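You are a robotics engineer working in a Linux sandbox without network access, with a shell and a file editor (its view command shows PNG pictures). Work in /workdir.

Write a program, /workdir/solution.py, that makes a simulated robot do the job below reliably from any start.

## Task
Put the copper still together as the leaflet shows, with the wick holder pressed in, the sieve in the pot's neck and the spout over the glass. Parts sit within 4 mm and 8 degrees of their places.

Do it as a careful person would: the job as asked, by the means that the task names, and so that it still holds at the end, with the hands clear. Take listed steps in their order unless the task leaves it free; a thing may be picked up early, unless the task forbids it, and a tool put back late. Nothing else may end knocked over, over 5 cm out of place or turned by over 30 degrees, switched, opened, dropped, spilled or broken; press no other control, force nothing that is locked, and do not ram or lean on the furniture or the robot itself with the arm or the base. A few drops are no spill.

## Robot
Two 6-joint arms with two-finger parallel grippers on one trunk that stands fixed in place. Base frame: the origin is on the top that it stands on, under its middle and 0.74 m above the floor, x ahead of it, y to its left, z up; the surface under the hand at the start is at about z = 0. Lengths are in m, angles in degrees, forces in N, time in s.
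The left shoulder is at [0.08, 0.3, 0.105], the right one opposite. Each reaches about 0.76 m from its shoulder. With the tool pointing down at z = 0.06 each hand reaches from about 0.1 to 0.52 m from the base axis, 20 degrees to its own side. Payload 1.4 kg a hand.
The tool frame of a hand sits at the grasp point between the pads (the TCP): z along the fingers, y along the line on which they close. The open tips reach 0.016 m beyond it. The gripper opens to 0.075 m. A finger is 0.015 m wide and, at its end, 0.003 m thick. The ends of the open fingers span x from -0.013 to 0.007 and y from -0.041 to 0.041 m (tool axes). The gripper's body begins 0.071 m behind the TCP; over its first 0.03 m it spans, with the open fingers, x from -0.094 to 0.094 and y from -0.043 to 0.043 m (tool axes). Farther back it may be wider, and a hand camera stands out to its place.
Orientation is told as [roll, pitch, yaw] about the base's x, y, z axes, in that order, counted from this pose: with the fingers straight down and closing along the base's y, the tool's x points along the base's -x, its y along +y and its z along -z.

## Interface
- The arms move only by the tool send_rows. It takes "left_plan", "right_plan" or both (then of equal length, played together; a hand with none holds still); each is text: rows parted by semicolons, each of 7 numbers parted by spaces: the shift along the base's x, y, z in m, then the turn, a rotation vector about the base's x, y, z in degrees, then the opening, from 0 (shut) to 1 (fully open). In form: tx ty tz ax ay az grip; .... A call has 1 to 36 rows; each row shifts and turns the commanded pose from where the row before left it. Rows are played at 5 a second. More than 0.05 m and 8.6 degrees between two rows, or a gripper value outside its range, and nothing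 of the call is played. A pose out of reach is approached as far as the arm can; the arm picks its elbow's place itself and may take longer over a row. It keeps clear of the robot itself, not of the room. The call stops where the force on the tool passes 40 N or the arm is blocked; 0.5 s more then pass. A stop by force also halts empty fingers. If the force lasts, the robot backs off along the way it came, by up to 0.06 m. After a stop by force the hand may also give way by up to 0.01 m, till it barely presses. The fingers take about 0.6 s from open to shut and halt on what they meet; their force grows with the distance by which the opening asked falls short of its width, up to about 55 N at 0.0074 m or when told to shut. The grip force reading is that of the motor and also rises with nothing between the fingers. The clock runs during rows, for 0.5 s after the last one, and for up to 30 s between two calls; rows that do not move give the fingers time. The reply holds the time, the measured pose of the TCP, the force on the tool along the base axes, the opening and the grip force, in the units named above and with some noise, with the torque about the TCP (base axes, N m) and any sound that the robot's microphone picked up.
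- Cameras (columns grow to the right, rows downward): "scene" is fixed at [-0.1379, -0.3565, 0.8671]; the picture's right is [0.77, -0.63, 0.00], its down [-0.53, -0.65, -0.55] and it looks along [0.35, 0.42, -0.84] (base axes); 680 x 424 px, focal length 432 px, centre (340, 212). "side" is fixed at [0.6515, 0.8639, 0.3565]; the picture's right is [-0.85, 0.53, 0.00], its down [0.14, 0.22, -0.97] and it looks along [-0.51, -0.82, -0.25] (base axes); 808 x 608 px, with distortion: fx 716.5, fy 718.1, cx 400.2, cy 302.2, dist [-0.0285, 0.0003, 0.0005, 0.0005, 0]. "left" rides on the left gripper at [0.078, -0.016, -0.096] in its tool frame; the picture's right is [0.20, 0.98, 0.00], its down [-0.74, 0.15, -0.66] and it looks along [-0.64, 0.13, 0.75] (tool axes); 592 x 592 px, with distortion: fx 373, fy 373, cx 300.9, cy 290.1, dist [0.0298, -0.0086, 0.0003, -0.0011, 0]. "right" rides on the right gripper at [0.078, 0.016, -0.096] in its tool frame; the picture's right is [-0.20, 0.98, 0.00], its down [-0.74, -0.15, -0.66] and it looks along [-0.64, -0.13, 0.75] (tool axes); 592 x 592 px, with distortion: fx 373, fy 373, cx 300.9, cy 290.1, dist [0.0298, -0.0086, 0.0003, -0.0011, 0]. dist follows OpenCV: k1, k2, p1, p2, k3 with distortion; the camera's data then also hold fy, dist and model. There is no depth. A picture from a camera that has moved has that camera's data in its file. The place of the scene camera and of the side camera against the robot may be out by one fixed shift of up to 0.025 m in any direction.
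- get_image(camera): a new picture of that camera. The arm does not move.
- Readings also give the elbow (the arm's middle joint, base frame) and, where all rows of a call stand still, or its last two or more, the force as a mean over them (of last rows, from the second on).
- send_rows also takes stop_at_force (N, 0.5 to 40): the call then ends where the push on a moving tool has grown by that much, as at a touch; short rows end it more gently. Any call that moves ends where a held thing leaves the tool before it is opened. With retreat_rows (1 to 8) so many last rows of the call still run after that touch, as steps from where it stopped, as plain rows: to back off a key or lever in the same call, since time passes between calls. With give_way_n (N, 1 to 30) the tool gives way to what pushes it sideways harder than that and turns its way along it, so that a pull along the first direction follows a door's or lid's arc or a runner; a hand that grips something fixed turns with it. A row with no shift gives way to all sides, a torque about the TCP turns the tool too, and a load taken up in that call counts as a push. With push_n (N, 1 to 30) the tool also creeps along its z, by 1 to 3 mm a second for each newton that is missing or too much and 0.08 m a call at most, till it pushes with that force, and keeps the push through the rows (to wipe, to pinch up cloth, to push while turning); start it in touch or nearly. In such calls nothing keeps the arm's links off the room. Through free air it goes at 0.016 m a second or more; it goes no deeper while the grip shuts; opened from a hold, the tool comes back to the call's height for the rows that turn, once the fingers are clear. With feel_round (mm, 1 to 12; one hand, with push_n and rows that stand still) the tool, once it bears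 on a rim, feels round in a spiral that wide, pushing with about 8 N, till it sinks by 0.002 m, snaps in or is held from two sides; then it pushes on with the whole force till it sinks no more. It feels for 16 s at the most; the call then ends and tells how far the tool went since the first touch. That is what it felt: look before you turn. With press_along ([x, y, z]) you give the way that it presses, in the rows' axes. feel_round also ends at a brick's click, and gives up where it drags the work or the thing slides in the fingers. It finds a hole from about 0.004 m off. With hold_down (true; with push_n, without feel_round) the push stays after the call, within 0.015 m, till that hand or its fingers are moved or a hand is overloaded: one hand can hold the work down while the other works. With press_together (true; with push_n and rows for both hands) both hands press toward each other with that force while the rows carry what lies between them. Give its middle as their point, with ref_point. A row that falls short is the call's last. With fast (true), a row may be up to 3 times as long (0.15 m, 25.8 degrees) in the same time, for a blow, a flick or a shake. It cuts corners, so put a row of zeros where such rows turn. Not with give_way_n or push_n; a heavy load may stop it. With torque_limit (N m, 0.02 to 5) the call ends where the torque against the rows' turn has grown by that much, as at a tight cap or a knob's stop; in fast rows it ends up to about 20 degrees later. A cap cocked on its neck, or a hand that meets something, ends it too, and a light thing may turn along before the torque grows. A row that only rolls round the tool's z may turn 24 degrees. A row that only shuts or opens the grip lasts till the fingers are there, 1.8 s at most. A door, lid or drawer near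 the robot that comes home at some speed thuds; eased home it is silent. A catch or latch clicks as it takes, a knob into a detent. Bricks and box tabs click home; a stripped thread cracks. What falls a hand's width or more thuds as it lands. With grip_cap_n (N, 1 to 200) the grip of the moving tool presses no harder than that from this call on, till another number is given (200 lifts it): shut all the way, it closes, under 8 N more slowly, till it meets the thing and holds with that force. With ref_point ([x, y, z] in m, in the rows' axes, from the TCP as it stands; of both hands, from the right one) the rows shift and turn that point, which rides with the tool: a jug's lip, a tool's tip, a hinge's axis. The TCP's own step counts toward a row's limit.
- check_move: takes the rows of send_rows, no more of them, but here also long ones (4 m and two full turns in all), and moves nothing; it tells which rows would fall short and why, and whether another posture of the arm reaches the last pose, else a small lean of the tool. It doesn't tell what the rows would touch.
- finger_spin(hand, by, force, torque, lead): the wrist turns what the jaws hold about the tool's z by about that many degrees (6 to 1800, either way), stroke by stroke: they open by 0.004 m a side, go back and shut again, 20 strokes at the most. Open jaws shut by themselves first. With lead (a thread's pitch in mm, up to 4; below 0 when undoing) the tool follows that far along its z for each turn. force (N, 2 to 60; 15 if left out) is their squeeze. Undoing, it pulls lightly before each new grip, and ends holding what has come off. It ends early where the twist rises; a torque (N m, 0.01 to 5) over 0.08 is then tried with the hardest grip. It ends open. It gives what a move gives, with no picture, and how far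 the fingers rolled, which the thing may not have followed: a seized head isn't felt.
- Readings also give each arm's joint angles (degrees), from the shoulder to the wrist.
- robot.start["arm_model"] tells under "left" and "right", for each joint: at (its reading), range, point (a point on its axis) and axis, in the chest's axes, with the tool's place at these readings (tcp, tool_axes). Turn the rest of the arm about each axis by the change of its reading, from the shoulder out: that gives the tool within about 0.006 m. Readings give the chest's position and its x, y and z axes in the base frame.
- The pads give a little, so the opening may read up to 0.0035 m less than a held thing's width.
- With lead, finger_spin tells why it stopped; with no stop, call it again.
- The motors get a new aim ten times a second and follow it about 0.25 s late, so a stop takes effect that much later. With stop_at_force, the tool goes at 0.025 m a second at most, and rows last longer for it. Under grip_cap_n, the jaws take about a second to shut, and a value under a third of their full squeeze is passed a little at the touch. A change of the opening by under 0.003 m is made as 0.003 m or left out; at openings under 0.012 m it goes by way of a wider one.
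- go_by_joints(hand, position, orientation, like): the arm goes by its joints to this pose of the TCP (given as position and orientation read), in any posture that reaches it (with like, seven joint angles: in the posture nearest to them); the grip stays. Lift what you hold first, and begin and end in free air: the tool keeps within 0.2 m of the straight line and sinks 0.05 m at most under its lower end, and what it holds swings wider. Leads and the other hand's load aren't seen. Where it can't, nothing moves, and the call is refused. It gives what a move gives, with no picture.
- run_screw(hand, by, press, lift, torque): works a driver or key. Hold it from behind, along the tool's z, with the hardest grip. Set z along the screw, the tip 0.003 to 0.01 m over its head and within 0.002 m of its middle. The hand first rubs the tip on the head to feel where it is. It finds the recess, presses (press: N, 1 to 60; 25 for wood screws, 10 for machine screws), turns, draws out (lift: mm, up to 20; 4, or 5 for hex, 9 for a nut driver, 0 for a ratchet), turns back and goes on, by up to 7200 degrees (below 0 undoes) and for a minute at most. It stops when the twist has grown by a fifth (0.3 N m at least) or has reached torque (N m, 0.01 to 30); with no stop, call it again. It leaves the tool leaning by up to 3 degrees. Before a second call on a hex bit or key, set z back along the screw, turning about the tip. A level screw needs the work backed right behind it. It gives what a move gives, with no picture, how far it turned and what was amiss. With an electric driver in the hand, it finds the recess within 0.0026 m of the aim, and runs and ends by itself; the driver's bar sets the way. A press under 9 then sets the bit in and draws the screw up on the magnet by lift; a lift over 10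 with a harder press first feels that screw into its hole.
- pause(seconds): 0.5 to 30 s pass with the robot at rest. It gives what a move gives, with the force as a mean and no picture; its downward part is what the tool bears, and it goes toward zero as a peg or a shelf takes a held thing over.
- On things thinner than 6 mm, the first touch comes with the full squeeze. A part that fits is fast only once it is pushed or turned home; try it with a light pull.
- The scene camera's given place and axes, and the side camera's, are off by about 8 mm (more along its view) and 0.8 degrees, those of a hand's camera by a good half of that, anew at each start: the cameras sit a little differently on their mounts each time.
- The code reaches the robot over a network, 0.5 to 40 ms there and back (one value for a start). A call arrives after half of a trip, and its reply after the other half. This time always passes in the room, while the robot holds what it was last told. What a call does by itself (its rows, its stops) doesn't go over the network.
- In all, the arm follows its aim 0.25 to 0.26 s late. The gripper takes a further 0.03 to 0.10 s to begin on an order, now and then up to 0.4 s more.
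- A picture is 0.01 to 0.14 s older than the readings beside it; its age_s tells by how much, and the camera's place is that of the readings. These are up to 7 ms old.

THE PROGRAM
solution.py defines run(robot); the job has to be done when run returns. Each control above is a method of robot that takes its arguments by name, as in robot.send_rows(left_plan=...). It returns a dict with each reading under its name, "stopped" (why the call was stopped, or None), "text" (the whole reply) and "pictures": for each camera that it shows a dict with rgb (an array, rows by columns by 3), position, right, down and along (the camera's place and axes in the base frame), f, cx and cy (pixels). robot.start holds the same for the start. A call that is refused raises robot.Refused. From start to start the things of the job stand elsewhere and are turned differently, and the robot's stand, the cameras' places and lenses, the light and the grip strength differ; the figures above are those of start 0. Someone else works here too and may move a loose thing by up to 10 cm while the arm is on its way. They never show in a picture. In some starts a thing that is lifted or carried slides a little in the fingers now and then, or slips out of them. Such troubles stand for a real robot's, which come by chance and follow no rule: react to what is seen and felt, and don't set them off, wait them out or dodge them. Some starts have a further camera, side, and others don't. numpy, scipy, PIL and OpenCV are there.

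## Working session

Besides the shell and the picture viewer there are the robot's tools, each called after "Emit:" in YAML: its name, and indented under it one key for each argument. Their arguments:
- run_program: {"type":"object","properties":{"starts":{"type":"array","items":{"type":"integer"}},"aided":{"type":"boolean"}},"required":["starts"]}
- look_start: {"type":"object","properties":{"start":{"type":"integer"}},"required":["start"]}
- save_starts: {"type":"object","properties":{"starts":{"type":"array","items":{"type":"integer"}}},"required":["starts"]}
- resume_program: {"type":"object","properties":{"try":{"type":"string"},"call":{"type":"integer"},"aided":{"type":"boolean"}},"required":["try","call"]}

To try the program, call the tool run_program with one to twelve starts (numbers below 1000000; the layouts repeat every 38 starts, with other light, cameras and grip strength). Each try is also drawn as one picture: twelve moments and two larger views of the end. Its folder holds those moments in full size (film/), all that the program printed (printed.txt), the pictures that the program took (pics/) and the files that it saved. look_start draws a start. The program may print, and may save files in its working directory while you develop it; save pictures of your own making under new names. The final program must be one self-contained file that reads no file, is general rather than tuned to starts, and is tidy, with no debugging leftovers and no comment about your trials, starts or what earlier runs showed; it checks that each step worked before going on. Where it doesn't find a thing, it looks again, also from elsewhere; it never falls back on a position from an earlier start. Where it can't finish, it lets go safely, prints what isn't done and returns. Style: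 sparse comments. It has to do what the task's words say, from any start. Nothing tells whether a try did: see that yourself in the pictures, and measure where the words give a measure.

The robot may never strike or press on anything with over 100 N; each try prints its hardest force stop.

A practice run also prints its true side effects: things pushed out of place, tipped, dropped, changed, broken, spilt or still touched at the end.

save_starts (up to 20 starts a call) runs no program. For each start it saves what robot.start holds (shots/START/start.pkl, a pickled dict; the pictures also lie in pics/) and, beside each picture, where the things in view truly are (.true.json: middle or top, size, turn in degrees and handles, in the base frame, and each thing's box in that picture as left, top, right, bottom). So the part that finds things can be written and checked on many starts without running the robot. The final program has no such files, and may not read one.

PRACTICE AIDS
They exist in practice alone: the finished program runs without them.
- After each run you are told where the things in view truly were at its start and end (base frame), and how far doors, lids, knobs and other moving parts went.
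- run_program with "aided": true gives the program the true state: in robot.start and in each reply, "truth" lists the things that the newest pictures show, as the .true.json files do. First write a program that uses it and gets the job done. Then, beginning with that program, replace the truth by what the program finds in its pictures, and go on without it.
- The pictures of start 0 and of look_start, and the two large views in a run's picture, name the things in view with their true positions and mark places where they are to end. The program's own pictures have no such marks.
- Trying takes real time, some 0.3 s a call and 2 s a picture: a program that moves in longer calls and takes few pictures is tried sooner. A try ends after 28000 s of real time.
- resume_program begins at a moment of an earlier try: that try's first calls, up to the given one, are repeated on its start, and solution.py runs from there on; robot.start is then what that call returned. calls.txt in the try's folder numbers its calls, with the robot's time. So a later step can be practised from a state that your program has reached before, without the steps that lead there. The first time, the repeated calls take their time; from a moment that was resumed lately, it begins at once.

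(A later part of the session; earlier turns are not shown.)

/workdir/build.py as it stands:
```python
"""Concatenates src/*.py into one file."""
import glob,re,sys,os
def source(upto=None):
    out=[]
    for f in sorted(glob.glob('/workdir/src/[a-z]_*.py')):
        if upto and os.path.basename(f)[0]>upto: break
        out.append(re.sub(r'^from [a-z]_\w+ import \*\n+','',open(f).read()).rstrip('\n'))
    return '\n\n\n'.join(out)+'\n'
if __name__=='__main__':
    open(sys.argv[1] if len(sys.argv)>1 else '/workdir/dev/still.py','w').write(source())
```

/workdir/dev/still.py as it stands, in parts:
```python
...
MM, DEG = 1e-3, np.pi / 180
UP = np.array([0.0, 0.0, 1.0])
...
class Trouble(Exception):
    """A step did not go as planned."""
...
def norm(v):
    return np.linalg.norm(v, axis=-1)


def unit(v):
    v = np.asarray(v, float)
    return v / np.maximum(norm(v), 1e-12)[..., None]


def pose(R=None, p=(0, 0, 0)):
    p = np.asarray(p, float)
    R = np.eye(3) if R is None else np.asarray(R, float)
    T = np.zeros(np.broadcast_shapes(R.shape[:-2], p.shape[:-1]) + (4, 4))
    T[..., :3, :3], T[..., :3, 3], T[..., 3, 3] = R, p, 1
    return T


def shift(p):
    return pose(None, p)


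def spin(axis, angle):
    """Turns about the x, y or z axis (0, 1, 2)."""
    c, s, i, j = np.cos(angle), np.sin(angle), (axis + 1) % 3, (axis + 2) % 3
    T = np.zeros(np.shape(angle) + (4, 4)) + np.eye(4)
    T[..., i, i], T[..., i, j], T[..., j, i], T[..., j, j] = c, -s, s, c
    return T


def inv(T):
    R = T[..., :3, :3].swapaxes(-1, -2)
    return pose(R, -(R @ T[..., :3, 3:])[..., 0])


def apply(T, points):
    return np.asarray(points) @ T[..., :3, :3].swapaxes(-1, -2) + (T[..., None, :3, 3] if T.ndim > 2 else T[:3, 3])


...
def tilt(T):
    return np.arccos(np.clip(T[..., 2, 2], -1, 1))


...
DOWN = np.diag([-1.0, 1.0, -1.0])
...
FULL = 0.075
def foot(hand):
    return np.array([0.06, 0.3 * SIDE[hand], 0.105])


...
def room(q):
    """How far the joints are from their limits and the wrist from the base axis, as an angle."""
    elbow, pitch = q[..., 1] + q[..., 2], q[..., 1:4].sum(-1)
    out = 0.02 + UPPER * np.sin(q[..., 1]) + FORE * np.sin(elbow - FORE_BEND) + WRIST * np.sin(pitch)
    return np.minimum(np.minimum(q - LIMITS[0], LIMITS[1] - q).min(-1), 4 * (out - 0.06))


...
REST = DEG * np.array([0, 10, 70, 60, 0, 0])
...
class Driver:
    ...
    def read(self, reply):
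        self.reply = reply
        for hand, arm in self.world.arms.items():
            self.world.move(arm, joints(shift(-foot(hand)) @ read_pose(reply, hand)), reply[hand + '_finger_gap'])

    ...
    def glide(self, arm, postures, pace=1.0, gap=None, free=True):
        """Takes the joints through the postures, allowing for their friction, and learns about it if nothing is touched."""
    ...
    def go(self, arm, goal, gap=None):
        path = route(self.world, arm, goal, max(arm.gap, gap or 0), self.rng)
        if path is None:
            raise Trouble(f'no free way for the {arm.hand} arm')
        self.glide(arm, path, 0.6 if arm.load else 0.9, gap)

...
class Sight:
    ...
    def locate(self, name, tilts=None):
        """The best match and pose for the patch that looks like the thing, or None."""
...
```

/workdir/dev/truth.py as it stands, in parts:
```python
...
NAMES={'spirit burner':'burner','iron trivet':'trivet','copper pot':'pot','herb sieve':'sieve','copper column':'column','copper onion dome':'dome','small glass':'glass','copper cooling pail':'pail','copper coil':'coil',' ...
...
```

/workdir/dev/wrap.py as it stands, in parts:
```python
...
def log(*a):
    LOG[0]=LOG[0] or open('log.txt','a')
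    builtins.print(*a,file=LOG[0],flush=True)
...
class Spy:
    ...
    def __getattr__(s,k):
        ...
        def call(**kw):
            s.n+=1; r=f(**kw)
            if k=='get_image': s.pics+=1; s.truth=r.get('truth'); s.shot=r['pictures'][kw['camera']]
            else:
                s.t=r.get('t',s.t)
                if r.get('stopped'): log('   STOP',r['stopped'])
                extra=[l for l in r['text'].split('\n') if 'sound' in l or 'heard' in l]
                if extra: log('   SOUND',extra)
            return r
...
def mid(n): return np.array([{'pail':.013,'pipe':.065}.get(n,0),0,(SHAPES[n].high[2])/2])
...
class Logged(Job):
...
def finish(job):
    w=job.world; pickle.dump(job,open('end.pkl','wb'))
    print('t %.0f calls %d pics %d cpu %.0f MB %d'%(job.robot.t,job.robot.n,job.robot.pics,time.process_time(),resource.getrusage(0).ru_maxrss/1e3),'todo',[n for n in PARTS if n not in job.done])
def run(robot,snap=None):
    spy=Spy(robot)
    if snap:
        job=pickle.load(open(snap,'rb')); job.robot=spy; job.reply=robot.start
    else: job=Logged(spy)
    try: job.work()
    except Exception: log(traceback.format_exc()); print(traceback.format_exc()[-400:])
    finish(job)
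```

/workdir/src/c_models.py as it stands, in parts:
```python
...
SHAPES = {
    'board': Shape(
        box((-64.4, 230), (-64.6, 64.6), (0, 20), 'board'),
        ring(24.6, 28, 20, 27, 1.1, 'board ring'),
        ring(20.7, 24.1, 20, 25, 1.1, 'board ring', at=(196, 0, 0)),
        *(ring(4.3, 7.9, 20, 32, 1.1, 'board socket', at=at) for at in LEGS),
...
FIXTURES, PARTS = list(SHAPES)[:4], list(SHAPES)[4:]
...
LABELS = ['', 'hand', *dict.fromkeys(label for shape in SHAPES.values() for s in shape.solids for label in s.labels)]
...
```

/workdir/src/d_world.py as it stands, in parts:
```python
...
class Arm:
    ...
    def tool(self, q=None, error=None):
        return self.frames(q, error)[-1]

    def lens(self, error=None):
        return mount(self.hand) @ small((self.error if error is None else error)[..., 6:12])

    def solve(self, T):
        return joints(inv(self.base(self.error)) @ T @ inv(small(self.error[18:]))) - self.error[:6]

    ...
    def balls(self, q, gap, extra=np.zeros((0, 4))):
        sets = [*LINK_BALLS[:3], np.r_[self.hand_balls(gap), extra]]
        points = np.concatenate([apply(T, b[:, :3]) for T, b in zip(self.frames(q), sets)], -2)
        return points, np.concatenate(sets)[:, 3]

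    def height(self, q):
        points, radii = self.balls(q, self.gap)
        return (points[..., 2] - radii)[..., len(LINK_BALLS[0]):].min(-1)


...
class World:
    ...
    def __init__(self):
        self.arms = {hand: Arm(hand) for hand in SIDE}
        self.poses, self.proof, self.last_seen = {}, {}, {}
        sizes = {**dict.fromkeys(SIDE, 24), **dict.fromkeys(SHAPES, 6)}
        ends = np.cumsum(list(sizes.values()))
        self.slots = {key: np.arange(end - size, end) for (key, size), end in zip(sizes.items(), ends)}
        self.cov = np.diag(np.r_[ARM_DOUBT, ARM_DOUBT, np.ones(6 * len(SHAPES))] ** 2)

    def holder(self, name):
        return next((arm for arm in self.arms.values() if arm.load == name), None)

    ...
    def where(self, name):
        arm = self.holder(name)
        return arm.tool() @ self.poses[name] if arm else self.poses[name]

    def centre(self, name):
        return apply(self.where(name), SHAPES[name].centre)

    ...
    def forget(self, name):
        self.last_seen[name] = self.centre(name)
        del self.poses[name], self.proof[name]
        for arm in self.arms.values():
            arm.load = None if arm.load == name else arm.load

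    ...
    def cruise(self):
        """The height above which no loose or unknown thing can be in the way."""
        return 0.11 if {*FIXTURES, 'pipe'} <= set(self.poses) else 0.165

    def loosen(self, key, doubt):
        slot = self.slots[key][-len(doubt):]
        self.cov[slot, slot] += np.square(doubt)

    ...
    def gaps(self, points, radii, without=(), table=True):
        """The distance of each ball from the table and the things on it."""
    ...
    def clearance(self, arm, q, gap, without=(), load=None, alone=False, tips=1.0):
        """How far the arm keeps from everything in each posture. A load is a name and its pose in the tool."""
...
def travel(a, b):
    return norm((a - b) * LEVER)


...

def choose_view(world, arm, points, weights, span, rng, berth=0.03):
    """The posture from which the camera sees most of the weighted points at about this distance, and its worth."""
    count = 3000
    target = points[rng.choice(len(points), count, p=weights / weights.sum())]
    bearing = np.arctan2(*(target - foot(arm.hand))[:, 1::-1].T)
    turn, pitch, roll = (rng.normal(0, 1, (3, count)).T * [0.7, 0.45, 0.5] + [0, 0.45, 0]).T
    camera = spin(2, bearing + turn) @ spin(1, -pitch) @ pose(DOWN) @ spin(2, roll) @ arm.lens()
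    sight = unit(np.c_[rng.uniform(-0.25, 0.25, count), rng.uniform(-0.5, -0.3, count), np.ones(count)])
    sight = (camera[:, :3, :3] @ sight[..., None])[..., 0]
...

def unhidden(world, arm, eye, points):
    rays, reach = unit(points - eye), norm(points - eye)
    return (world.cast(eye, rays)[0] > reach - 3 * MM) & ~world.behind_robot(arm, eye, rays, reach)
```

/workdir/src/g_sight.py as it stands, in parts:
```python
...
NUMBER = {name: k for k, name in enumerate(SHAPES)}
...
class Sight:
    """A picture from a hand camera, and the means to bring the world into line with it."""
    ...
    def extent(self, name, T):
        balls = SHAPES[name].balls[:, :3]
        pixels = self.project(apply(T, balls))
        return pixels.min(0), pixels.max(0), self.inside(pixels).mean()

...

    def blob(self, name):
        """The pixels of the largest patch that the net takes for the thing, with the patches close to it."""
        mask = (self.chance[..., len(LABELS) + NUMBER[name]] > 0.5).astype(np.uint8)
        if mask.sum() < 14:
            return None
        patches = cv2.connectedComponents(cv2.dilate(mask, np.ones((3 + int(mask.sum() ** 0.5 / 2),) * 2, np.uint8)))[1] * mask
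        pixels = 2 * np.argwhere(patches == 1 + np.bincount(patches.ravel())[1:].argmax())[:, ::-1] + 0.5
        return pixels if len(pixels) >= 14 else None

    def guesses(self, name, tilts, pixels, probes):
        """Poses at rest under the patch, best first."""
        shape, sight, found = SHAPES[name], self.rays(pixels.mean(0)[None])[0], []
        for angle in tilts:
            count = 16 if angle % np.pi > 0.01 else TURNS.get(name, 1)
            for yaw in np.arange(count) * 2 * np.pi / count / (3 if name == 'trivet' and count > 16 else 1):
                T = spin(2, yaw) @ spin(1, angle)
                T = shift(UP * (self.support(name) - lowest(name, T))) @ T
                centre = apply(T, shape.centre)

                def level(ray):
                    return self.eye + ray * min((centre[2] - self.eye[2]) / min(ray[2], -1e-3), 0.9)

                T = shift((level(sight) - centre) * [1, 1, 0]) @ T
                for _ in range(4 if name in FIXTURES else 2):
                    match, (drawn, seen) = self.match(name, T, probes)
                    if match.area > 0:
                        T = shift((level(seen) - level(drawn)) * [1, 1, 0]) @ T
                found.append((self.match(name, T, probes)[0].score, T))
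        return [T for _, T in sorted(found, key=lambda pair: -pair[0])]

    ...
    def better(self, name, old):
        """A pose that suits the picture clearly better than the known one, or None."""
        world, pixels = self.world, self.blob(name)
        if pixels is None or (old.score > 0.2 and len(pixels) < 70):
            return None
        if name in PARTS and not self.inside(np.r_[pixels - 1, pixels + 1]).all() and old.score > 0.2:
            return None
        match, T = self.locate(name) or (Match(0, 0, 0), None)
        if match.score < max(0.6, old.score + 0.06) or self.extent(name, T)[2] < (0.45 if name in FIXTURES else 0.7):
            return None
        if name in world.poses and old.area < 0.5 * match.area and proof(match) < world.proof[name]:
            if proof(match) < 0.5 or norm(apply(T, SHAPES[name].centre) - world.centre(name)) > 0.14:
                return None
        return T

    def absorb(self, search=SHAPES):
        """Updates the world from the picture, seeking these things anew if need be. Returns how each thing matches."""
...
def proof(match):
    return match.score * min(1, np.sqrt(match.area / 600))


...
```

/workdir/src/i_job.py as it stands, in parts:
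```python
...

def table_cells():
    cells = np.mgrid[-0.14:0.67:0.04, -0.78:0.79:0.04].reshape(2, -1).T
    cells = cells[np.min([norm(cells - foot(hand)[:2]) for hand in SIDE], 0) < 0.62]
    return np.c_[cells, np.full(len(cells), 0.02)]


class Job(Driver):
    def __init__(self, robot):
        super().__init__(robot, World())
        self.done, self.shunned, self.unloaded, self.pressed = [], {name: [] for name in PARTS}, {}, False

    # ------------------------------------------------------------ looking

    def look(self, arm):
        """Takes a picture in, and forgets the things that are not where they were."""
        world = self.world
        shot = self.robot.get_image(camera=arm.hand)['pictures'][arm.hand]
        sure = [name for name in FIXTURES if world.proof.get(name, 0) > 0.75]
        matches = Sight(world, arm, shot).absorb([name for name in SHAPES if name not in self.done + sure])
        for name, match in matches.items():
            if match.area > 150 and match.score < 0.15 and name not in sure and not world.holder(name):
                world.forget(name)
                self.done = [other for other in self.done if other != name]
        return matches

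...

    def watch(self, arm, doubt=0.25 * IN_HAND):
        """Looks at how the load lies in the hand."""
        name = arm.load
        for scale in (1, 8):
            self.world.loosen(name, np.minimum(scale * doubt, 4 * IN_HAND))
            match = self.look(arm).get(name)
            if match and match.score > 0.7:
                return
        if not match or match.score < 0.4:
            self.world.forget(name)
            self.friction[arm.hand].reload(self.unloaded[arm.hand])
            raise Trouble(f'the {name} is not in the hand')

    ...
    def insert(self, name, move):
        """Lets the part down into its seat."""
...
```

View /workdir/tmp/a.jpg

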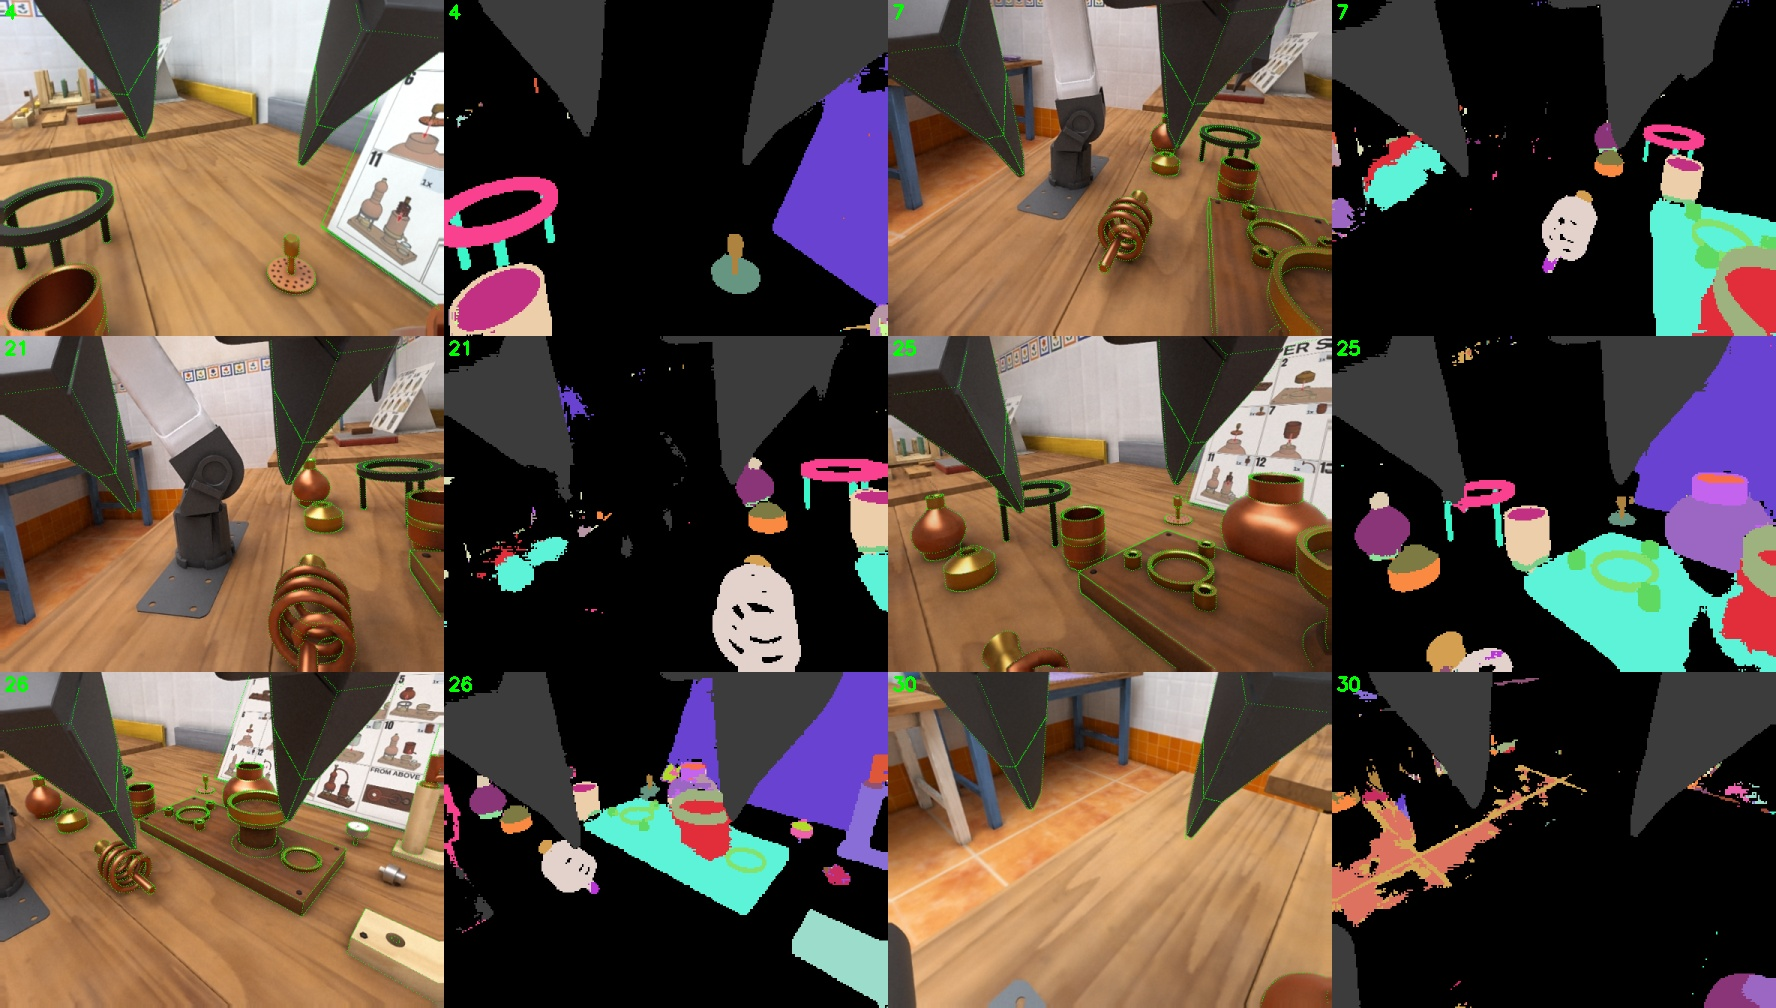

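```bash
cd /workdir; python3 - <<'EOF'
s=open('src/d_world.py').read()
s=s.replace("self.poses, self.proof, self.last_seen = {}, {}, {}","self.poses, self.proof, self.last_seen, self.clues = {}, {}, {}, {}")
s=s.replace("""    def loosen(self, key, doubt):""","""    def on_table(self, points, margin=0.0):
        if 'board' not in self.poses:
            return (abs(points[..., :2] - [0.33, 0]) < [0.3 + margin, 0.55 + margin]).all(-1)
        return (abs(apply(inv(self.poses['board']), points)[..., :2] - [0.055, 0]) < [0.56 + margin, 0.3 + margin]).all(-1)

    def loosen(self, key, doubt):""")
a=s.index("def choose_view("); b=s.index("def unhidden(")
s=s[:a]+'''def choose_view(world, arm, points, weights, spans, rng, berth=0.03):
    """The posture from which the camera sees most of the weighted points at about their distances, and its worth."""
    count = 6000
    picks = rng.choice(len(points), count, p=weights / weights.sum())
    bearing = np.arctan2(*(points[picks] - foot(arm.hand))[:, 1::-1].T)
    turn, pitch, roll = (rng.normal(0, 1, (3, count)).T * [0.7, 0.45, 0.9] + [0, 0.4, 0]).T
    camera = spin(2, bearing + turn) @ spin(1, -pitch) @ pose(DOWN) @ spin(2, roll) @ arm.lens()
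    sight = unit(np.c_[rng.uniform(-0.25, 0.25, count), rng.uniform(-0.45, -0.25, count), np.ones(count)])
    sight = (camera[:, :3, :3] @ sight[..., None])[..., 0]
    camera[:, :3, 3] = points[picks] - sight * (spans[picks] * rng.uniform(0.7, 1.4, count))[:, None]
    q = arm.solve(camera @ inv(arm.lens()))
    q = q[(room(q) > 0.06) & (sight[:, 2] < -0.2)][:1200]
    q = q[arm.height(q) > world.cruise() + 5 * MM][:400]
    if not len(q):
        return 0, None
    cameras = arm.tool(q) @ arm.lens()
    shown = quality(cameras, points, spans)
    price = 1 + 0.7 * travel(q, arm.q)
    order = np.argsort(-(shown @ weights) / price)[:200]
    load = (arm.load, world.poses[arm.load]) if arm.load else None
    order = order[world.clearance(arm, q[order], arm.gap, load=load) > berth][:12]
    best, now = (0, None), arm.q
    for k in order:
        some = np.flatnonzero(shown[k])
        arm.q = q[k]
        open_view = unhidden(world, arm, cameras[k, :3, 3], points[some])
        arm.q = now
        best = max(best, ((shown[k] * weights)[some] @ open_view / price[k], q[k]), key=lambda pair: pair[0])
    return best


def quality(cameras, points, spans):
    """How well each camera shows each point, from 0 to 1, if nothing stands between."""
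    v = apply(inv(cameras), points)
    reach, drop = norm(v), cameras[..., 2, 3:] - points[:, 2]
    x, y = np.moveaxis(v[..., :2] / np.maximum(v[..., 2:], MM), -1, 0)
    inside = np.clip(np.minimum(0.76 - abs(x), np.minimum(y + 0.74, -0.02 - y)) / 0.15, 0, 1)
    return inside * np.clip(2 - reach / spans, 0, 1) * np.clip(0.25 + drop / reach, 0, 1)


'''+s[b:]
open('src/d_world.py','w').write(s)

s=open('src/g_sight.py').read()
s=s.replace("""        mask = (self.chance[..., len(LABELS) + NUMBER[name]] > 0.5).astype(np.uint8)
        if mask.sum() < 14:
            return None
""","""        mask = (self.chance[..., len(LABELS) + NUMBER[name]] > 0.5).astype(np.uint8)
        if mask.sum() >= 14 and name in PARTS:
            rows, columns = np.nonzero(mask)
            rays = self.rays(2.0 * np.c_[columns, rows])
            mask[rows, columns] = self.world.on_table(self.level(rays, SHAPES[name].radius), 0.09)
        if mask.sum() < 14:
            return None
""")
s=s.replace("""    def blob(self, name):""","""    def level(self, rays, height):
        return self.eye + rays * np.minimum((height - self.eye[2]) / np.minimum(rays[..., 2:], -1e-3), 2)

    def blob(self, name):""")
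s=s.replace("""
                def level(ray):
                    return self.eye + ray * min((centre[2] - self.eye[2]) / min(ray[2], -1e-3), 0.9)

                T = shift((level(sight) - centre) * [1, 1, 0]) @ T
""","""                T = shift((self.level(sight, centre[2]) - centre) * [1, 1, 0]) @ T
""")
s=s.replace("T = shift((level(seen) - level(drawn)) * [1, 1, 0]) @ T","T = shift((self.level(seen, centre[2]) - self.level(drawn, centre[2])) * [1, 1, 0]) @ T")
s=s.replace("""        if name in PARTS and not self.inside(np.r_[pixels - 1, pixels + 1]).all() and old.score > 0.2:
            return None
""","""        spot = self.level(self.rays(pixels.mean(0)[None])[0], abs(SHAPES[name].centre[2]))
        size = np.sqrt(4 * len(pixels)) * norm(spot - self.eye) / self.focal / SHAPES[name].radius
        if name not in FIXTURES and 0.25 < size < 2.4:
            world.clues[name] = spot
        if name in PARTS and not self.inside(np.r_[pixels - 1, pixels + 1]).all() and old.score > 0.2:
            return None
        if not 0.25 < size < 2.4 or not world.on_table(spot, 0.15):
            return None
""")
open('src/g_sight.py','w').write(s)

s=open('src/i_job.py').read()
a=s.index("def table_cells():"); b=s.index("class Job(")
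s=s[:a]+"""CELLS = np.mgrid[-0.14:0.67:0.04, -0.82:0.83:0.04, 0.02:0.03].reshape(3, -1).T


"""+s[b:]
a=s.index("        matches = Sight(world, arm, shot)"); b=s.index("    def watch(")
s=s[:a]+'''        sight = Sight(world, arm, shot)
        matches = sight.absorb([name for name in SHAPES if name not in self.done + sure])
        for name, match in matches.items():
            if match.area > 150 and match.score < 0.15 and name not in sure and not world.holder(name):
                if sight.extent(name, world.where(name))[2] > 0.6:
                    world.forget(name)
                    self.done = [other for other in self.done if other != name]
        return matches

    def view(self, points, weights, spans):
        """Looks at the points with the free arm that can do it best. Returns that arm, or None."""
        world = self.world
        options = [(*choose_view(world, arm, points, weights, spans, self.rng), arm)
                   for arm in world.arms.values() if not arm.load]
        worth, q, arm = max(options, key=lambda option: option[0])
        try:
            if worth > 0:
                self.go(arm, q, FULL)
                self.look(arm)
                return arm
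        except Trouble as trouble:
            print(trouble)
        return None

    def inspect(self, name, span=0.2):
        points = apply(self.world.where(name), SHAPES[name].balls[::7, :3])
        ones = np.ones(len(points))
        for stretch in (1, 1.3, 1.8):
            if self.view(points, ones, ones * stretch * max(span, 1.8 * SHAPES[name].radius)):
                return

    def find(self, names):
        """Looks over the table, and closely at whatever hints at them, till these things are known."""
        world, spans, unseen = self.world, np.array([[0.36], [0.2]]) + 0 * CELLS[:, 0], np.ones((2, len(CELLS)))

        def around(point, width):
            return np.exp(-(norm((CELLS - point)[:, :2]) / width) ** 2)

        for _ in range(70):
            missing = [name for name in names if name not in world.poses]
            hints = sum(around(world.centre(name), 0.03) for name in names if world.proof.get(name, 1) < 0.55) * unseen[1]
            if not missing and hints.max() < 0.1:
                return
            hints += sum(around(world.clues[name], 0.03) for name in missing if name in world.clues) * unseen[1]
            likely = sum(0.03 + around(world.last_seen[name], 0.15) if name in world.last_seen else 1 for name in missing)
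            weights = unseen * [[1], [0.04]] * likely * world.on_table(CELLS) + [[0], [25]] * hints
            weights *= world.gaps(CELLS, 0, PARTS, table=False) > -5 * MM
            some = weights > 1e-4 * weights.max()
            arm = self.view(CELLS[some.nonzero()[1]], weights[some], spans[some])
            if arm:
                camera = arm.tool() @ arm.lens()
                shown = quality(camera, CELLS, spans) * unhidden(world, arm, camera[:3, 3], CELLS + 0.02 * UP)
                unseen *= (1 - 0.85 * shown) * np.where(weights == weights.max(), 0.8, 1)
        if missing:
            raise Trouble(f'cannot find the {" and the ".join(missing)}')

'''+s[b:]
open('src/i_job.py','w').write(s)
s=open('dev/wrap.py').read()
s=s.replace("def run(robot,snap=None):","""def align(w,tr):
    n=[k for k in tr if k in w.poses and k!='leaflet']; A=np.array([apply(w.where(k),mid(k)) for k in n]); B=np.array([tr[k]['centre'] for k in n])
    R=Rotation.align_vectors((B-B.mean(0))*[1,1,0],(A-A.mean(0))*[1,1,0])[0]; E=R.apply(A-A.mean(0))-(B-B.mean(0))
    return ' '.join('%s %.0f/%.0f'%(k[:4],1e3*norm(e),tilt(w.where(k))/DEG-tr[k]['tilt']) for k,e in zip(n,E) if norm(e)>.0025 or abs(tilt(w.where(k))/DEG-tr[k]['tilt'])>5)
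def survey(robot):
    spy=Spy(robot); job=Logged(spy)
    try:
        for arm in job.world.arms.values(): job.glide(arm,[DEG*np.array([0,15,70,70,0,0]),REST])
        job.find(list(SHAPES))
    except Exception: log(traceback.format_exc()); print(traceback.format_exc()[-300:])
    print('off:',align(job.world,spy.known),'weak',{k:round(v,2) for k,v in job.world.proof.items() if v<.55}); finish(job)
def run(robot,snap=None):""")
s=s.replace("s.t=0\n","s.t=0; s.known={}\n").replace("s.shot=r['pictures'][kw['camera']]","s.shot=r['pictures'][kw['camera']]; s.known.update({NAMES[t['name']]:t for t in s.truth or [] if t['name'] in NAMES})")
s=s.replace("'todo',[n for n in PARTS if n not in job.done]","'todo',[n for n in PARTS if n not in job.done][:3]")
open('dev/wrap.py','w').write(s)
EOF
cat > solution.py <<'EOF'
import sys; sys.path.insert(0,'/workdir/dev')
from wrap import survey as run
EOF
python3 build.py; cat tmp/l1.log | cut -c1-250
```

```text
(no output)
```

Emit:
run_program:
  starts: [76,77,78,79,83,88]
  aided: true

```text
start 76: the program ran to its end; ended at 334 s after 142 calls; force stops 0; side effects: none; picture: runs/020_start76/film.png
truly, at the start (base frame, m): spirit burner middle [0.197, 0.389, 0.015], turned 69.0 degrees; iron trivet middle [0.295, 0.432, 0.034], turned -178.0 degrees; copper pot middle [0.442, 0.19, 0.045], turned -54.0 degrees; herb sieve middle [0.469, 0.328, 0.019], turned -72.0 degrees; copper column middle [0.301, 0.331, 0.029], turned -139.0 degrees; copper onion dome middle [0.185, 0.478, 0.037], turned -72.0 degrees; small glass middle [0.142, -0.232, 0.02], turned -20.0 degrees; copper cooling pail middle [0.366, -0.214, 0.045], turned -148.0 degrees; copper coil middle [0.176, 0.186, 0.024],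 turned 177.0 degrees; swan neck pipe middle [0.47, -0.135, 0.077], turned -90.0 degrees; round thermometer middle [0.447, -0.002, 0.016], turned -55.0 degrees; wick holder middle [0.388, -0.062, 0.011], turned -98.0 degrees; leaflet middle [0.634, 0.145, 0.133], turned -91.0 degrees
truly, at the end (base frame, m): spirit burner middle [0.197, 0.389, 0.015], turned 69.0 degrees; iron trivet middle [0.295, 0.432, 0.034], turned -178.0 degrees; copper pot middle [0.442, 0.19, 0.045], turned -54.0 degrees; herb sieve middle [0.469, 0.328, 0.019], turned -72.0 degrees; copper column middle [0.301, 0.331, 0.029], turned -139.0 degrees; copper onion dome middle [0.185, 0.478, 0.037], turned -72.0 degrees; small glass middle [0.142, -0.232, 0.02], turned -20.0 degrees; copper cooling pail middle [0.366, -0.214, 0.045], turned -148.0 degrees; copper coil middle [0.176, 0.186, 0.024], turned 177.0 degrees; swan neck pipe middle [0.47, -0.135, 0.077], turned -90.0 degrees; round thermometer middle [0.447, -0.002, 0.016], turned -55.0 degrees; wick holder middle [0.388, -0.062, 0.011], turned -98.0 degrees; leaflet middle [0.634, 0.145, 0.133], turned -91.0 degrees
Traceback (most recent call last):
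  File "/workdir/dev/wrap.py", line 72, in survey
    job.find(list(SHAPES))
    ~~~~~~~~^^^^^^^^^^^^^^
  File "/workdir/dev/still.py", line 1755, in find
    raise Trouble(f'cannot find the {" and the ".join(missing)}')
still.Trouble: cannot find the wick

off:  weak {}
t 334 calls 142 pics 69 cpu 78 MB 177 todo ['burner', 'wick', 'trivet']

start 77: the program ran to its end; ended at 332 s after 143 calls; force stops 0; side effects: none; picture: runs/020_start77/film.png
truly, at the start (base frame, m): spirit burner middle [0.286, 0.485, 0.015], turned 22.0 degrees; iron trivet middle [0.512, 0.549, 0.034], turned 121.0 degrees; copper pot middle [0.512, 0.359, 0.045], turned -76.0 degrees; herb sieve middle [0.477, 0.07, 0.019], turned -160.0 degrees; copper column middle [0.427, 0.242, 0.029], turned -14.0 degrees; copper onion dome middle [0.075, 0.16, 0.037], turned -127.0 degrees; small glass middle [0.389, -0.361, 0.02], turned 20.0 degrees; copper cooling pail middle [0.211, -0.063, 0.045], turned 47.0 degrees; copper coil middle [0.229, -0.283, 0.025], turned -87.0 degrees; swan neck pipe middle [0.47, -0.235, 0.077], turned -90.0 degrees; round thermometer middle [0.319, -0.18, 0.016], turned -151.0 degrees; wick holder middle [0.492, -0.086, 0.011], turned 11.0 degrees; leaflet middle [0.634, 0.045, 0.133], turned -91.0 degrees
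truly, at the end (base frame, m): spirit burner middle [0.286, 0.485, 0.015], turned 22.0 degrees; iron trivet middle [0.512, 0.549, 0.034], turned 121.0 degrees; copper pot middle [0.512, 0.359, 0.045], turned -76.0 degrees; herb sieve middle [0.477, 0.07, 0.019], turned -160.0 degrees; copper column middle [0.427, 0.242, 0.029], turned -14.0 degrees; copper onion dome middle [0.075, 0.16, 0.037], turned -127.0 degrees; small glass middle [0.389, -0.361, 0.02], turned 20.0 degrees; copper cooling pail middle [0.211, -0.063, 0.045], turned 47.0 degrees; copper coil middle [0.229, -0.283, 0.025], turned -87.0 degrees; swan neck pipe middle [0.47, -0.235, 0.077], turned -90.0 degrees; round thermometer middle [0.319, -0.18, 0.016], turned -151.0 degrees; wick holder middle [0.492, -0.086, 0.011], turned 11.0 degrees; leaflet middle [0.634, 0.045, 0.133], turned -91.0 degrees
Traceback (most recent call last):
  File "/workdir/dev/wrap.py", line 72, in survey
    job.find(list(SHAPES))
    ~~~~~~~~^^^^^^^^^^^^^^
  File "/workdir/dev/still.py", line 1755, in find
    raise Trouble(f'cannot find the {" and the ".join(missing)}')
still.Trouble: cannot find the wick

off:  weak {}
t 332 calls 143 pics 70 cpu 76 MB 177 todo ['burner', 'wick', 'trivet']

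start 78: the program ran to its end; ended at 9 s after 4 calls; force stops 0; side effects: none; picture: runs/020_start78/film.png
truly, at the start (base frame, m): spirit burner middle [0.036, 0.163, 0.015], turned -22.0 degrees; iron trivet middle [0.2, 0.369, 0.034], turned 5.0 degrees; copper pot middle [-0.098, 0.369, 0.045], turned 45.0 degrees; herb sieve middle [0.309, 0.504, 0.019], turned 174.0 degrees; copper column middle [0.319, 0.308, 0.029], turned -75.0 degrees; copper onion dome middle [0.116, 0.647, 0.037], turned -81.0 degrees; small glass middle [0.302, 0.168, 0.02], turned -10.0 degrees; copper cooling pail middle [0.226, -0.218, 0.045], turned 82.0 degrees; copper coil middle [0.188, 0.018, 0.025], turned -97.0 degrees; swan neck pipe middle [0.32, -0.085, 0.077], turned -90.0 degrees; round thermometer middle [0.079, 0.061, 0.016], turned 120.0 degrees; wick holder middle [0.371, -0.077, 0.011], turned -53.0 degrees; leaflet middle [0.499, 0.2, 0.133], turned -90.0 degrees
truly, at the end (base frame, m): spirit burner middle [0.036, 0.163, 0.015], turned -22.0 degrees; iron trivet middle [0.2, 0.369, 0.034], turned 5.0 degrees; copper pot middle [-0.098, 0.369, 0.045], turned 45.0 degrees; herb sieve middle [0.309, 0.504, 0.019], turned 174.0 degrees; copper column middle [0.319, 0.308, 0.029], turned -75.0 degrees; copper onion dome middle [0.116, 0.647, 0.037], turned -81.0 degrees; small glass middle [0.302, 0.168, 0.02], turned -10.0 degrees; copper cooling pail middle [0.226, -0.218, 0.045], turned 82.0 degrees; copper coil middle [0.188, 0.018, 0.025], turned -97.0 degrees; swan neck pipe middle [0.32, -0.085, 0.077], turned -90.0 degrees; round thermometer middle [0.079, 0.061, 0.016], turned 120.0 degrees; wick holder middle [0.371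, -0.077, 0.011], turned -53.0 degrees; leaflet middle [0.499, 0.2, 0.133], turned -90.0 degrees
kdir/dev/still.py", line 1755, in find
    raise Trouble(f'cannot find the {" and the ".join(missing)}')
still.Trouble: cannot find the board and the strip and the burner and the wick and the trivet and the pot and the sieve and the column and the dome and the glass and the pipe and the thermometer

/workdir/dev/wrap.py:66: UserWarning: Optimal rotation is not uniquely or poorly defined for the given sets of vectors.
  R=Rotation.align_vectors((B-B.mean(0))*[1,1,0],(A-A.mean(0))*[1,1,0])[0]; E=R.apply(A-A.mean(0))-(B-B.mean(0))
off:  weak {'leaflet': 0}
t 9 calls 4 pics 1 cpu 9 MB 159 todo ['burner', 'wick', 'trivet']

start 79: the program ran to its end; ended at 331 s after 143 calls; force stops 0; side effects: none; picture: runs/020_start79/film.png
truly, at the start (base frame, m): spirit burner middle [0.194, -0.119, 0.015], turned 178.0 degrees; iron trivet middle [0.165, 0.083, 0.034], turned -138.0 degrees; copper pot middle [0.349, 0.395, 0.045], turned -158.0 degrees; herb sieve middle [0.467, 0.107, 0.019], turned -21.0 degrees; copper column middle [0.434, 0.212, 0.029], turned 99.0 degrees; copper onion dome middle [0.316, 0.255, 0.037], turned -171.0 degrees; small glass middle [0.478, 0.004, 0.02], turned 172.0 degrees; copper cooling pail middle [0.375, -0.345, 0.045], turned -26.0 degrees; copper coil middle [0.279, -0.51, 0.024], turned 2.0 degrees; swan neck pipe middle [0.47, -0.335, 0.077], turned -90.0 degrees; round thermometer middle [0.589, -0.317, 0.016], turned 22.0 degrees; wick holder middle [0.215, -0.252, 0.011], turned -2.0 degrees; leaflet middle [0.649, -0.05, 0.133], turned -90.0 degrees
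truly, at the end (base frame, m): spirit burner middle [0.194, -0.119, 0.015], turned 178.0 degrees; iron trivet middle [0.165, 0.083, 0.034], turned -138.0 degrees; copper pot middle [0.349, 0.395, 0.045], turned -158.0 degrees; herb sieve middle [0.467, 0.107, 0.019], turned -21.0 degrees; copper column middle [0.434, 0.212, 0.029], turned 99.0 degrees; copper onion dome middle [0.316, 0.255, 0.037], turned -171.0 degrees; small glass middle [0.478, 0.004, 0.02], turned 172.0 degrees; copper cooling pail middle [0.375, -0.345, 0.045], turned -26.0 degrees; copper coil middle [0.279, -0.51, 0.024], turned 2.0 degrees; swan neck pipe middle [0.47, -0.335, 0.077], turned -90.0 degrees; round thermometer middle [0.589, -0.317, 0.016], turned 22.0 degrees; wick holder middle [0.215, -0.252, 0.011], turned -2.0 degrees
ost recent call last):
  File "/workdir/dev/wrap.py", line 72, in survey
    job.find(list(SHAPES))
    ~~~~~~~~^^^^^^^^^^^^^^
  File "/workdir/dev/still.py", line 1755, in find
    raise Trouble(f'cannot find the {" and the ".join(missing)}')
still.Trouble: cannot find the wick and the thermometer

off: burn 5/0 triv 3/0 glas 3/0 pail 21/0 coil 6/-0 pipe 5/0 weak {}
t 331 calls 143 pics 70 cpu 77 MB 173 todo ['burner', 'wick', 'trivet']

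start 83: the program ran to its end; ended at 34 s after 14 calls; force stops 0; side effects: none; picture: runs/020_start83/film.png
truly, at the start (base frame, m): spirit burner middle [0.226, 0.303, 0.015], turned 140.0 degrees; iron trivet middle [0.237, 0.425, 0.034], turned -79.0 degrees; copper pot middle [0.463, 0.538, 0.045], turned 65.0 degrees; herb sieve middle [0.477, 0.103, 0.019], turned -69.0 degrees; copper column middle [0.47, 0.34, 0.029], turned -12.0 degrees; copper onion dome middle [0.335, 0.567, 0.037], turned 91.0 degrees; small glass middle [0.317, -0.298, 0.02], turned -105.0 degrees; copper cooling pail middle [0.333, -0.089, 0.045], turned -98.0 degrees; copper coil middle [0.197, -0.142, 0.024], turned -123.0 degrees; swan neck pipe middle [0.47, -0.135, 0.077], turned -90.0 degrees; round thermometer middle [0.462, 0.004, 0.016], turned 81.0 degrees; wick holder middle [0.517, -0.17, 0.011], turned -61.0 degrees; leaflet middle [0.634, 0.179, 0.133], turned -87.0 degrees
truly, at the end (base frame, m): spirit burner middle [0.226, 0.303, 0.015], turned 140.0 degrees; iron trivet middle [0.237, 0.425, 0.034], turned -79.0 degrees; copper pot middle [0.463, 0.538, 0.045], turned 65.0 degrees; herb sieve middle [0.477, 0.103, 0.019], turned -69.0 degrees; copper column middle [0.47, 0.34, 0.029], turned -12.0 degrees; copper onion dome middle [0.335, 0.567, 0.037], turned 91.0 degrees; small glass middle [0.317, -0.298, 0.02], turned -105.0 degrees; copper cooling pail middle [0.333, -0.089, 0.045], turned -98.0 degrees; copper coil middle [0.197, -0.142, 0.024], turned -123.0 degrees; swan neck pipe middle [0.47, -0.135, 0.077], turned -90.0 degrees; round thermometer middle [0.462, 0.004, 0.016], turned 81.0 degrees; wick holder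 middle [0.517, -0.17, 0.011], turned -61.0 degrees; leaflet middle [0.634, 0.179, 0.133], turned -87.0 degrees
v/wrap.py", line 72, in survey
    job.find(list(SHAPES))
    ~~~~~~~~^^^^^^^^^^^^^^
  File "/workdir/dev/still.py", line 1755, in find
    raise Trouble(f'cannot find the {" and the ".join(missing)}')
still.Trouble: cannot find the rack and the wick and the column and the glass and the thermometer

off:  weak {}
t 34 calls 14 pics 6 cpu 12 MB 167 todo ['burner', 'wick', 'trivet']

start 88: the program ran to its end; ended at 355 s after 135 calls; force stops 0; side effects: none; picture: runs/020_start88/film.png
truly, at the start (base frame, m): spirit burner middle [0.197, -0.01, 0.015], turned -177.0 degrees; iron trivet middle [0.467, 0.034, 0.034], turned 169.0 degrees; copper pot middle [0.5, 0.312, 0.045], turned 146.0 degrees; herb sieve middle [0.225, 0.22, 0.019], turned 134.0 degrees; copper column middle [0.348, 0.31, 0.029], turned 78.0 degrees; copper onion dome middle [0.477, 0.162, 0.037], turned -30.0 degrees; small glass middle [0.148, -0.24, 0.02], turned -111.0 degrees; copper cooling pail middle [0.377, -0.443, 0.045], turned 74.0 degrees; copper coil middle [0.211, -0.467, 0.024], turned -95.0 degrees; swan neck pipe middle [0.47, -0.335, 0.077], turned -90.0 degrees; round thermometer middle [0.332, -0.222, 0.015], turned 88.0 degrees; wick holder middle [0.179, -0.307, 0.011], turned 140.0 degrees; leaflet middle [0.649, -0.05, 0.133], turned -90.0 degrees
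truly, at the end (base frame, m): spirit burner middle [0.197, -0.01, 0.015], turned -177.0 degrees; iron trivet middle [0.467, 0.034, 0.034], turned 169.0 degrees; copper pot middle [0.5, 0.312, 0.045], turned 146.0 degrees; herb sieve middle [0.225, 0.22, 0.019], turned 134.0 degrees; copper column middle [0.348, 0.31, 0.029], turned 78.0 degrees; copper onion dome middle [0.477, 0.162, 0.037], turned -30.0 degrees; small glass middle [0.148, -0.24, 0.02], turned -111.0 degrees; copper cooling pail middle [0.377, -0.443, 0.045], turned 74.0 degrees; copper coil middle [0.211, -0.467, 0.024], turned -95.0 degrees; swan neck pipe middle [0.47, -0.335, 0.077], turned -90.0 degrees; round thermometer middle [0.332, -0.222, 0.015], turned 88.0 degrees; wick holder middle [0.179, -0.307, 0.011], turned 140.0 degrees; oak stave middle [0.375, -0.992, 0.048], turned -180.0 degrees
ll last):
  File "/workdir/dev/wrap.py", line 72, in survey
    job.find(list(SHAPES))
    ~~~~~~~~^^^^^^^^^^^^^^
  File "/workdir/dev/still.py", line 1755, in find
    raise Trouble(f'cannot find the {" and the ".join(missing)}')
still.Trouble: cannot find the wick and the coil and the thermometer

off: burn 9/0 triv 13/0 pot 30/0 siev 8/0 colu 5/0 dome 9/0 glas 37/0 pail 26/0 weak {}
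t 355 calls 135 pics 61 cpu 93 MB 212 todo ['burner', 'wick', 'trivet']
```

```bash
cd /workdir/dev; cut -c1-200 ../tmp/l1.log | tail -5; cat > /tmp/x.py <<'EOF'
import sys; sys.path.insert(0,'/workdir/dev')
from rv import *
d='/workdir/runs/020_start76'
for k in range(1,16):
    l,w,s=load(d,k); p=s.blob('wick')
    if p is not None:
        r=s.locate('wick'); print(k,len(p),p.mean(0).round(),r and r[0],r and (apply(r[1],SHAPES['wick'].centre).round(3),round(tilt(r[1])/DEG)))
print(np.array(RESTS['wick'])/DEG,np.array(RESTS['thermometer'])/DEG,np.array(RESTS['coil'])/DEG)
EOF
python3 /tmp/x.py; head -8 ../runs/020_start83/log.txt | cut -c1-300;  head -8 ../runs/020_start88/log.txt | cut -c1-300; head -8 ../runs/020_start79/log.txt | cut -c1-300
```

```text
start39 qa 0.45 0.23 {'coil': (863, 808, 270, 91, array([-0.7,  0.7,  0. ])), 'wick': (89, 24, 180, 90, array([ 0.3, -0.2,  0.1]))} [] [] [380.5 -55.4] [296.  140.3]
start40 qa 0.42 0.19 {'coil': (639, 602, 270, 90, array([-0. , -0.3, -0.1])), 'wick': (79, -30, 180, 89, array([-0.4, -1.2, -0.5]))} [] [] [380.2 -55.1] [295.6 140.3]
start41 qa 0.42 0.27 {'coil': (734, 696, 270, 91, array([-1. ,  0.1, -0.1])), 'wick': (93, 28, 181, 89, array([ 0.2, -0.4,  0. ]))} [] [] [380.3 -55.2] [295.9 140. ]
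start42 qa 0.41 0.02 {'coil': (775, 770, 270, 90, array([0.2, 0. , 0. ])), 'wick': (58, 2, 178, 89, array([-1.3,  0. ,  0.1]))} [] [] [380.5 -55.1] [295.4 140.4]
start43 qa 0.39 0.21 {'coil': (725, 708, 270, 90, array([-0.5, -0.4, -0.4])), 'wick': (90, 35, 181, 89, array([-0.8, -0.9, -0.1]))} [] [] [380.7 -55.2] [295.6 139.9]
1 125 [369. 282.] Match(score=np.float64(0.39401374040559456), worst=np.float64(0.21891171482076416), area=np.float64(405.2383950392405)) (array([ 0.392, -0.07 ,  0.011]), 89)
4 188 [410. 142.] Match(score=np.float64(0.4471245285612062), worst=np.float64(0.20944983522706992), area=np.float64(668.6904373815324)) (array([ 0.388, -0.065,  0.011]), 90)
7 20 [179. 255.] Match(score=np.float64(0.27326056062574056), worst=np.float64(0.18279896280712876), area=np.float64(331.6066320478916)) (array([ 0.648, -0.493,  0.011]), 90)
[  0.          90.         137.26050191 180.          61.48875371] [  0.          90.          56.16722846 180.        ] [  0.         180.         112.35548136  61.92611367  89.86378194]
  pic 1 c4 l 3.0s boar:0.90/25835 stri:0.74/8559 siev:0.75/922 pail:0.87/8191 coil:0.71/5343 pipe:0.66/1845 | siev[-1.4 -1.9 -0.7]/0.0(0.0) pail[-4.1  1.4 -0.2]/0.0(0.0) coil[-5.   3.1  0.2]/90.0(90.0) pipe[-5.7 -0.9 -0.7]/0.5(0.0)
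  pic 2 c6 l 0.6s pot:0.90/11597 dome:0.88/3899 | pot[ 0.7 -0.8 -0.1]/0.0(0.0) dome[ 0.2  0.1 -0. ]/0.0(0.0)
  pic 3 c8 r 0.6s burn:0.85/1936 triv:0.81/3090 | burn[ 5.2  6.2 -0. ]/0.0(0.0) triv[10.9  6.4 -0.1]/0.0(0.0)
  pic 4 c10 r 0.5s  | 
  pic 5 c12 l 0.5s  | 
  pic 6 c14 r 1.3s pail:0.42/1523 leaf:0.81/30087 | 
Traceback (most recent call last):
  File "/workdir/dev/wrap.py", line 72, in survey
  pic 1 c4 l 2.0s boar:0.72/30880 stri:0.73/4443 leaf:0.94/11231 burn:0.77/3942 dome:0.58/2442 | burn[ 15.5 -50.4   0. ]/0.0(0.0) dome[ 27.4 -63.1  -0. ]/0.0(0.0)
```

```bash
cd /workdir/dev; python3 rv.py 020_start88 1,2 both; cp ../tmp/a.jpg ../tmp/b1.jpg;  python3 rv.py 020_start79 6,7 both; cp ../tmp/a.jpg ../tmp/b2.jpg; python3 rv.py 020_start76 1,4 both; cp ../tmp/a.jpg ../tmp/b3.jpg; python3 -c "
import cv2,numpy as np
a=[cv2.resize(cv2.imread('../tmp/b%d.jpg'%i),(888,672),interpolation=cv2.INTER_AREA) for i in (1,2,3)]
cv2.imwrite('../tmp/a.jpg',np.vstack([np.hstack([x[:336],x[336:]]) for x in a]))"
```

```text
(no output)
```

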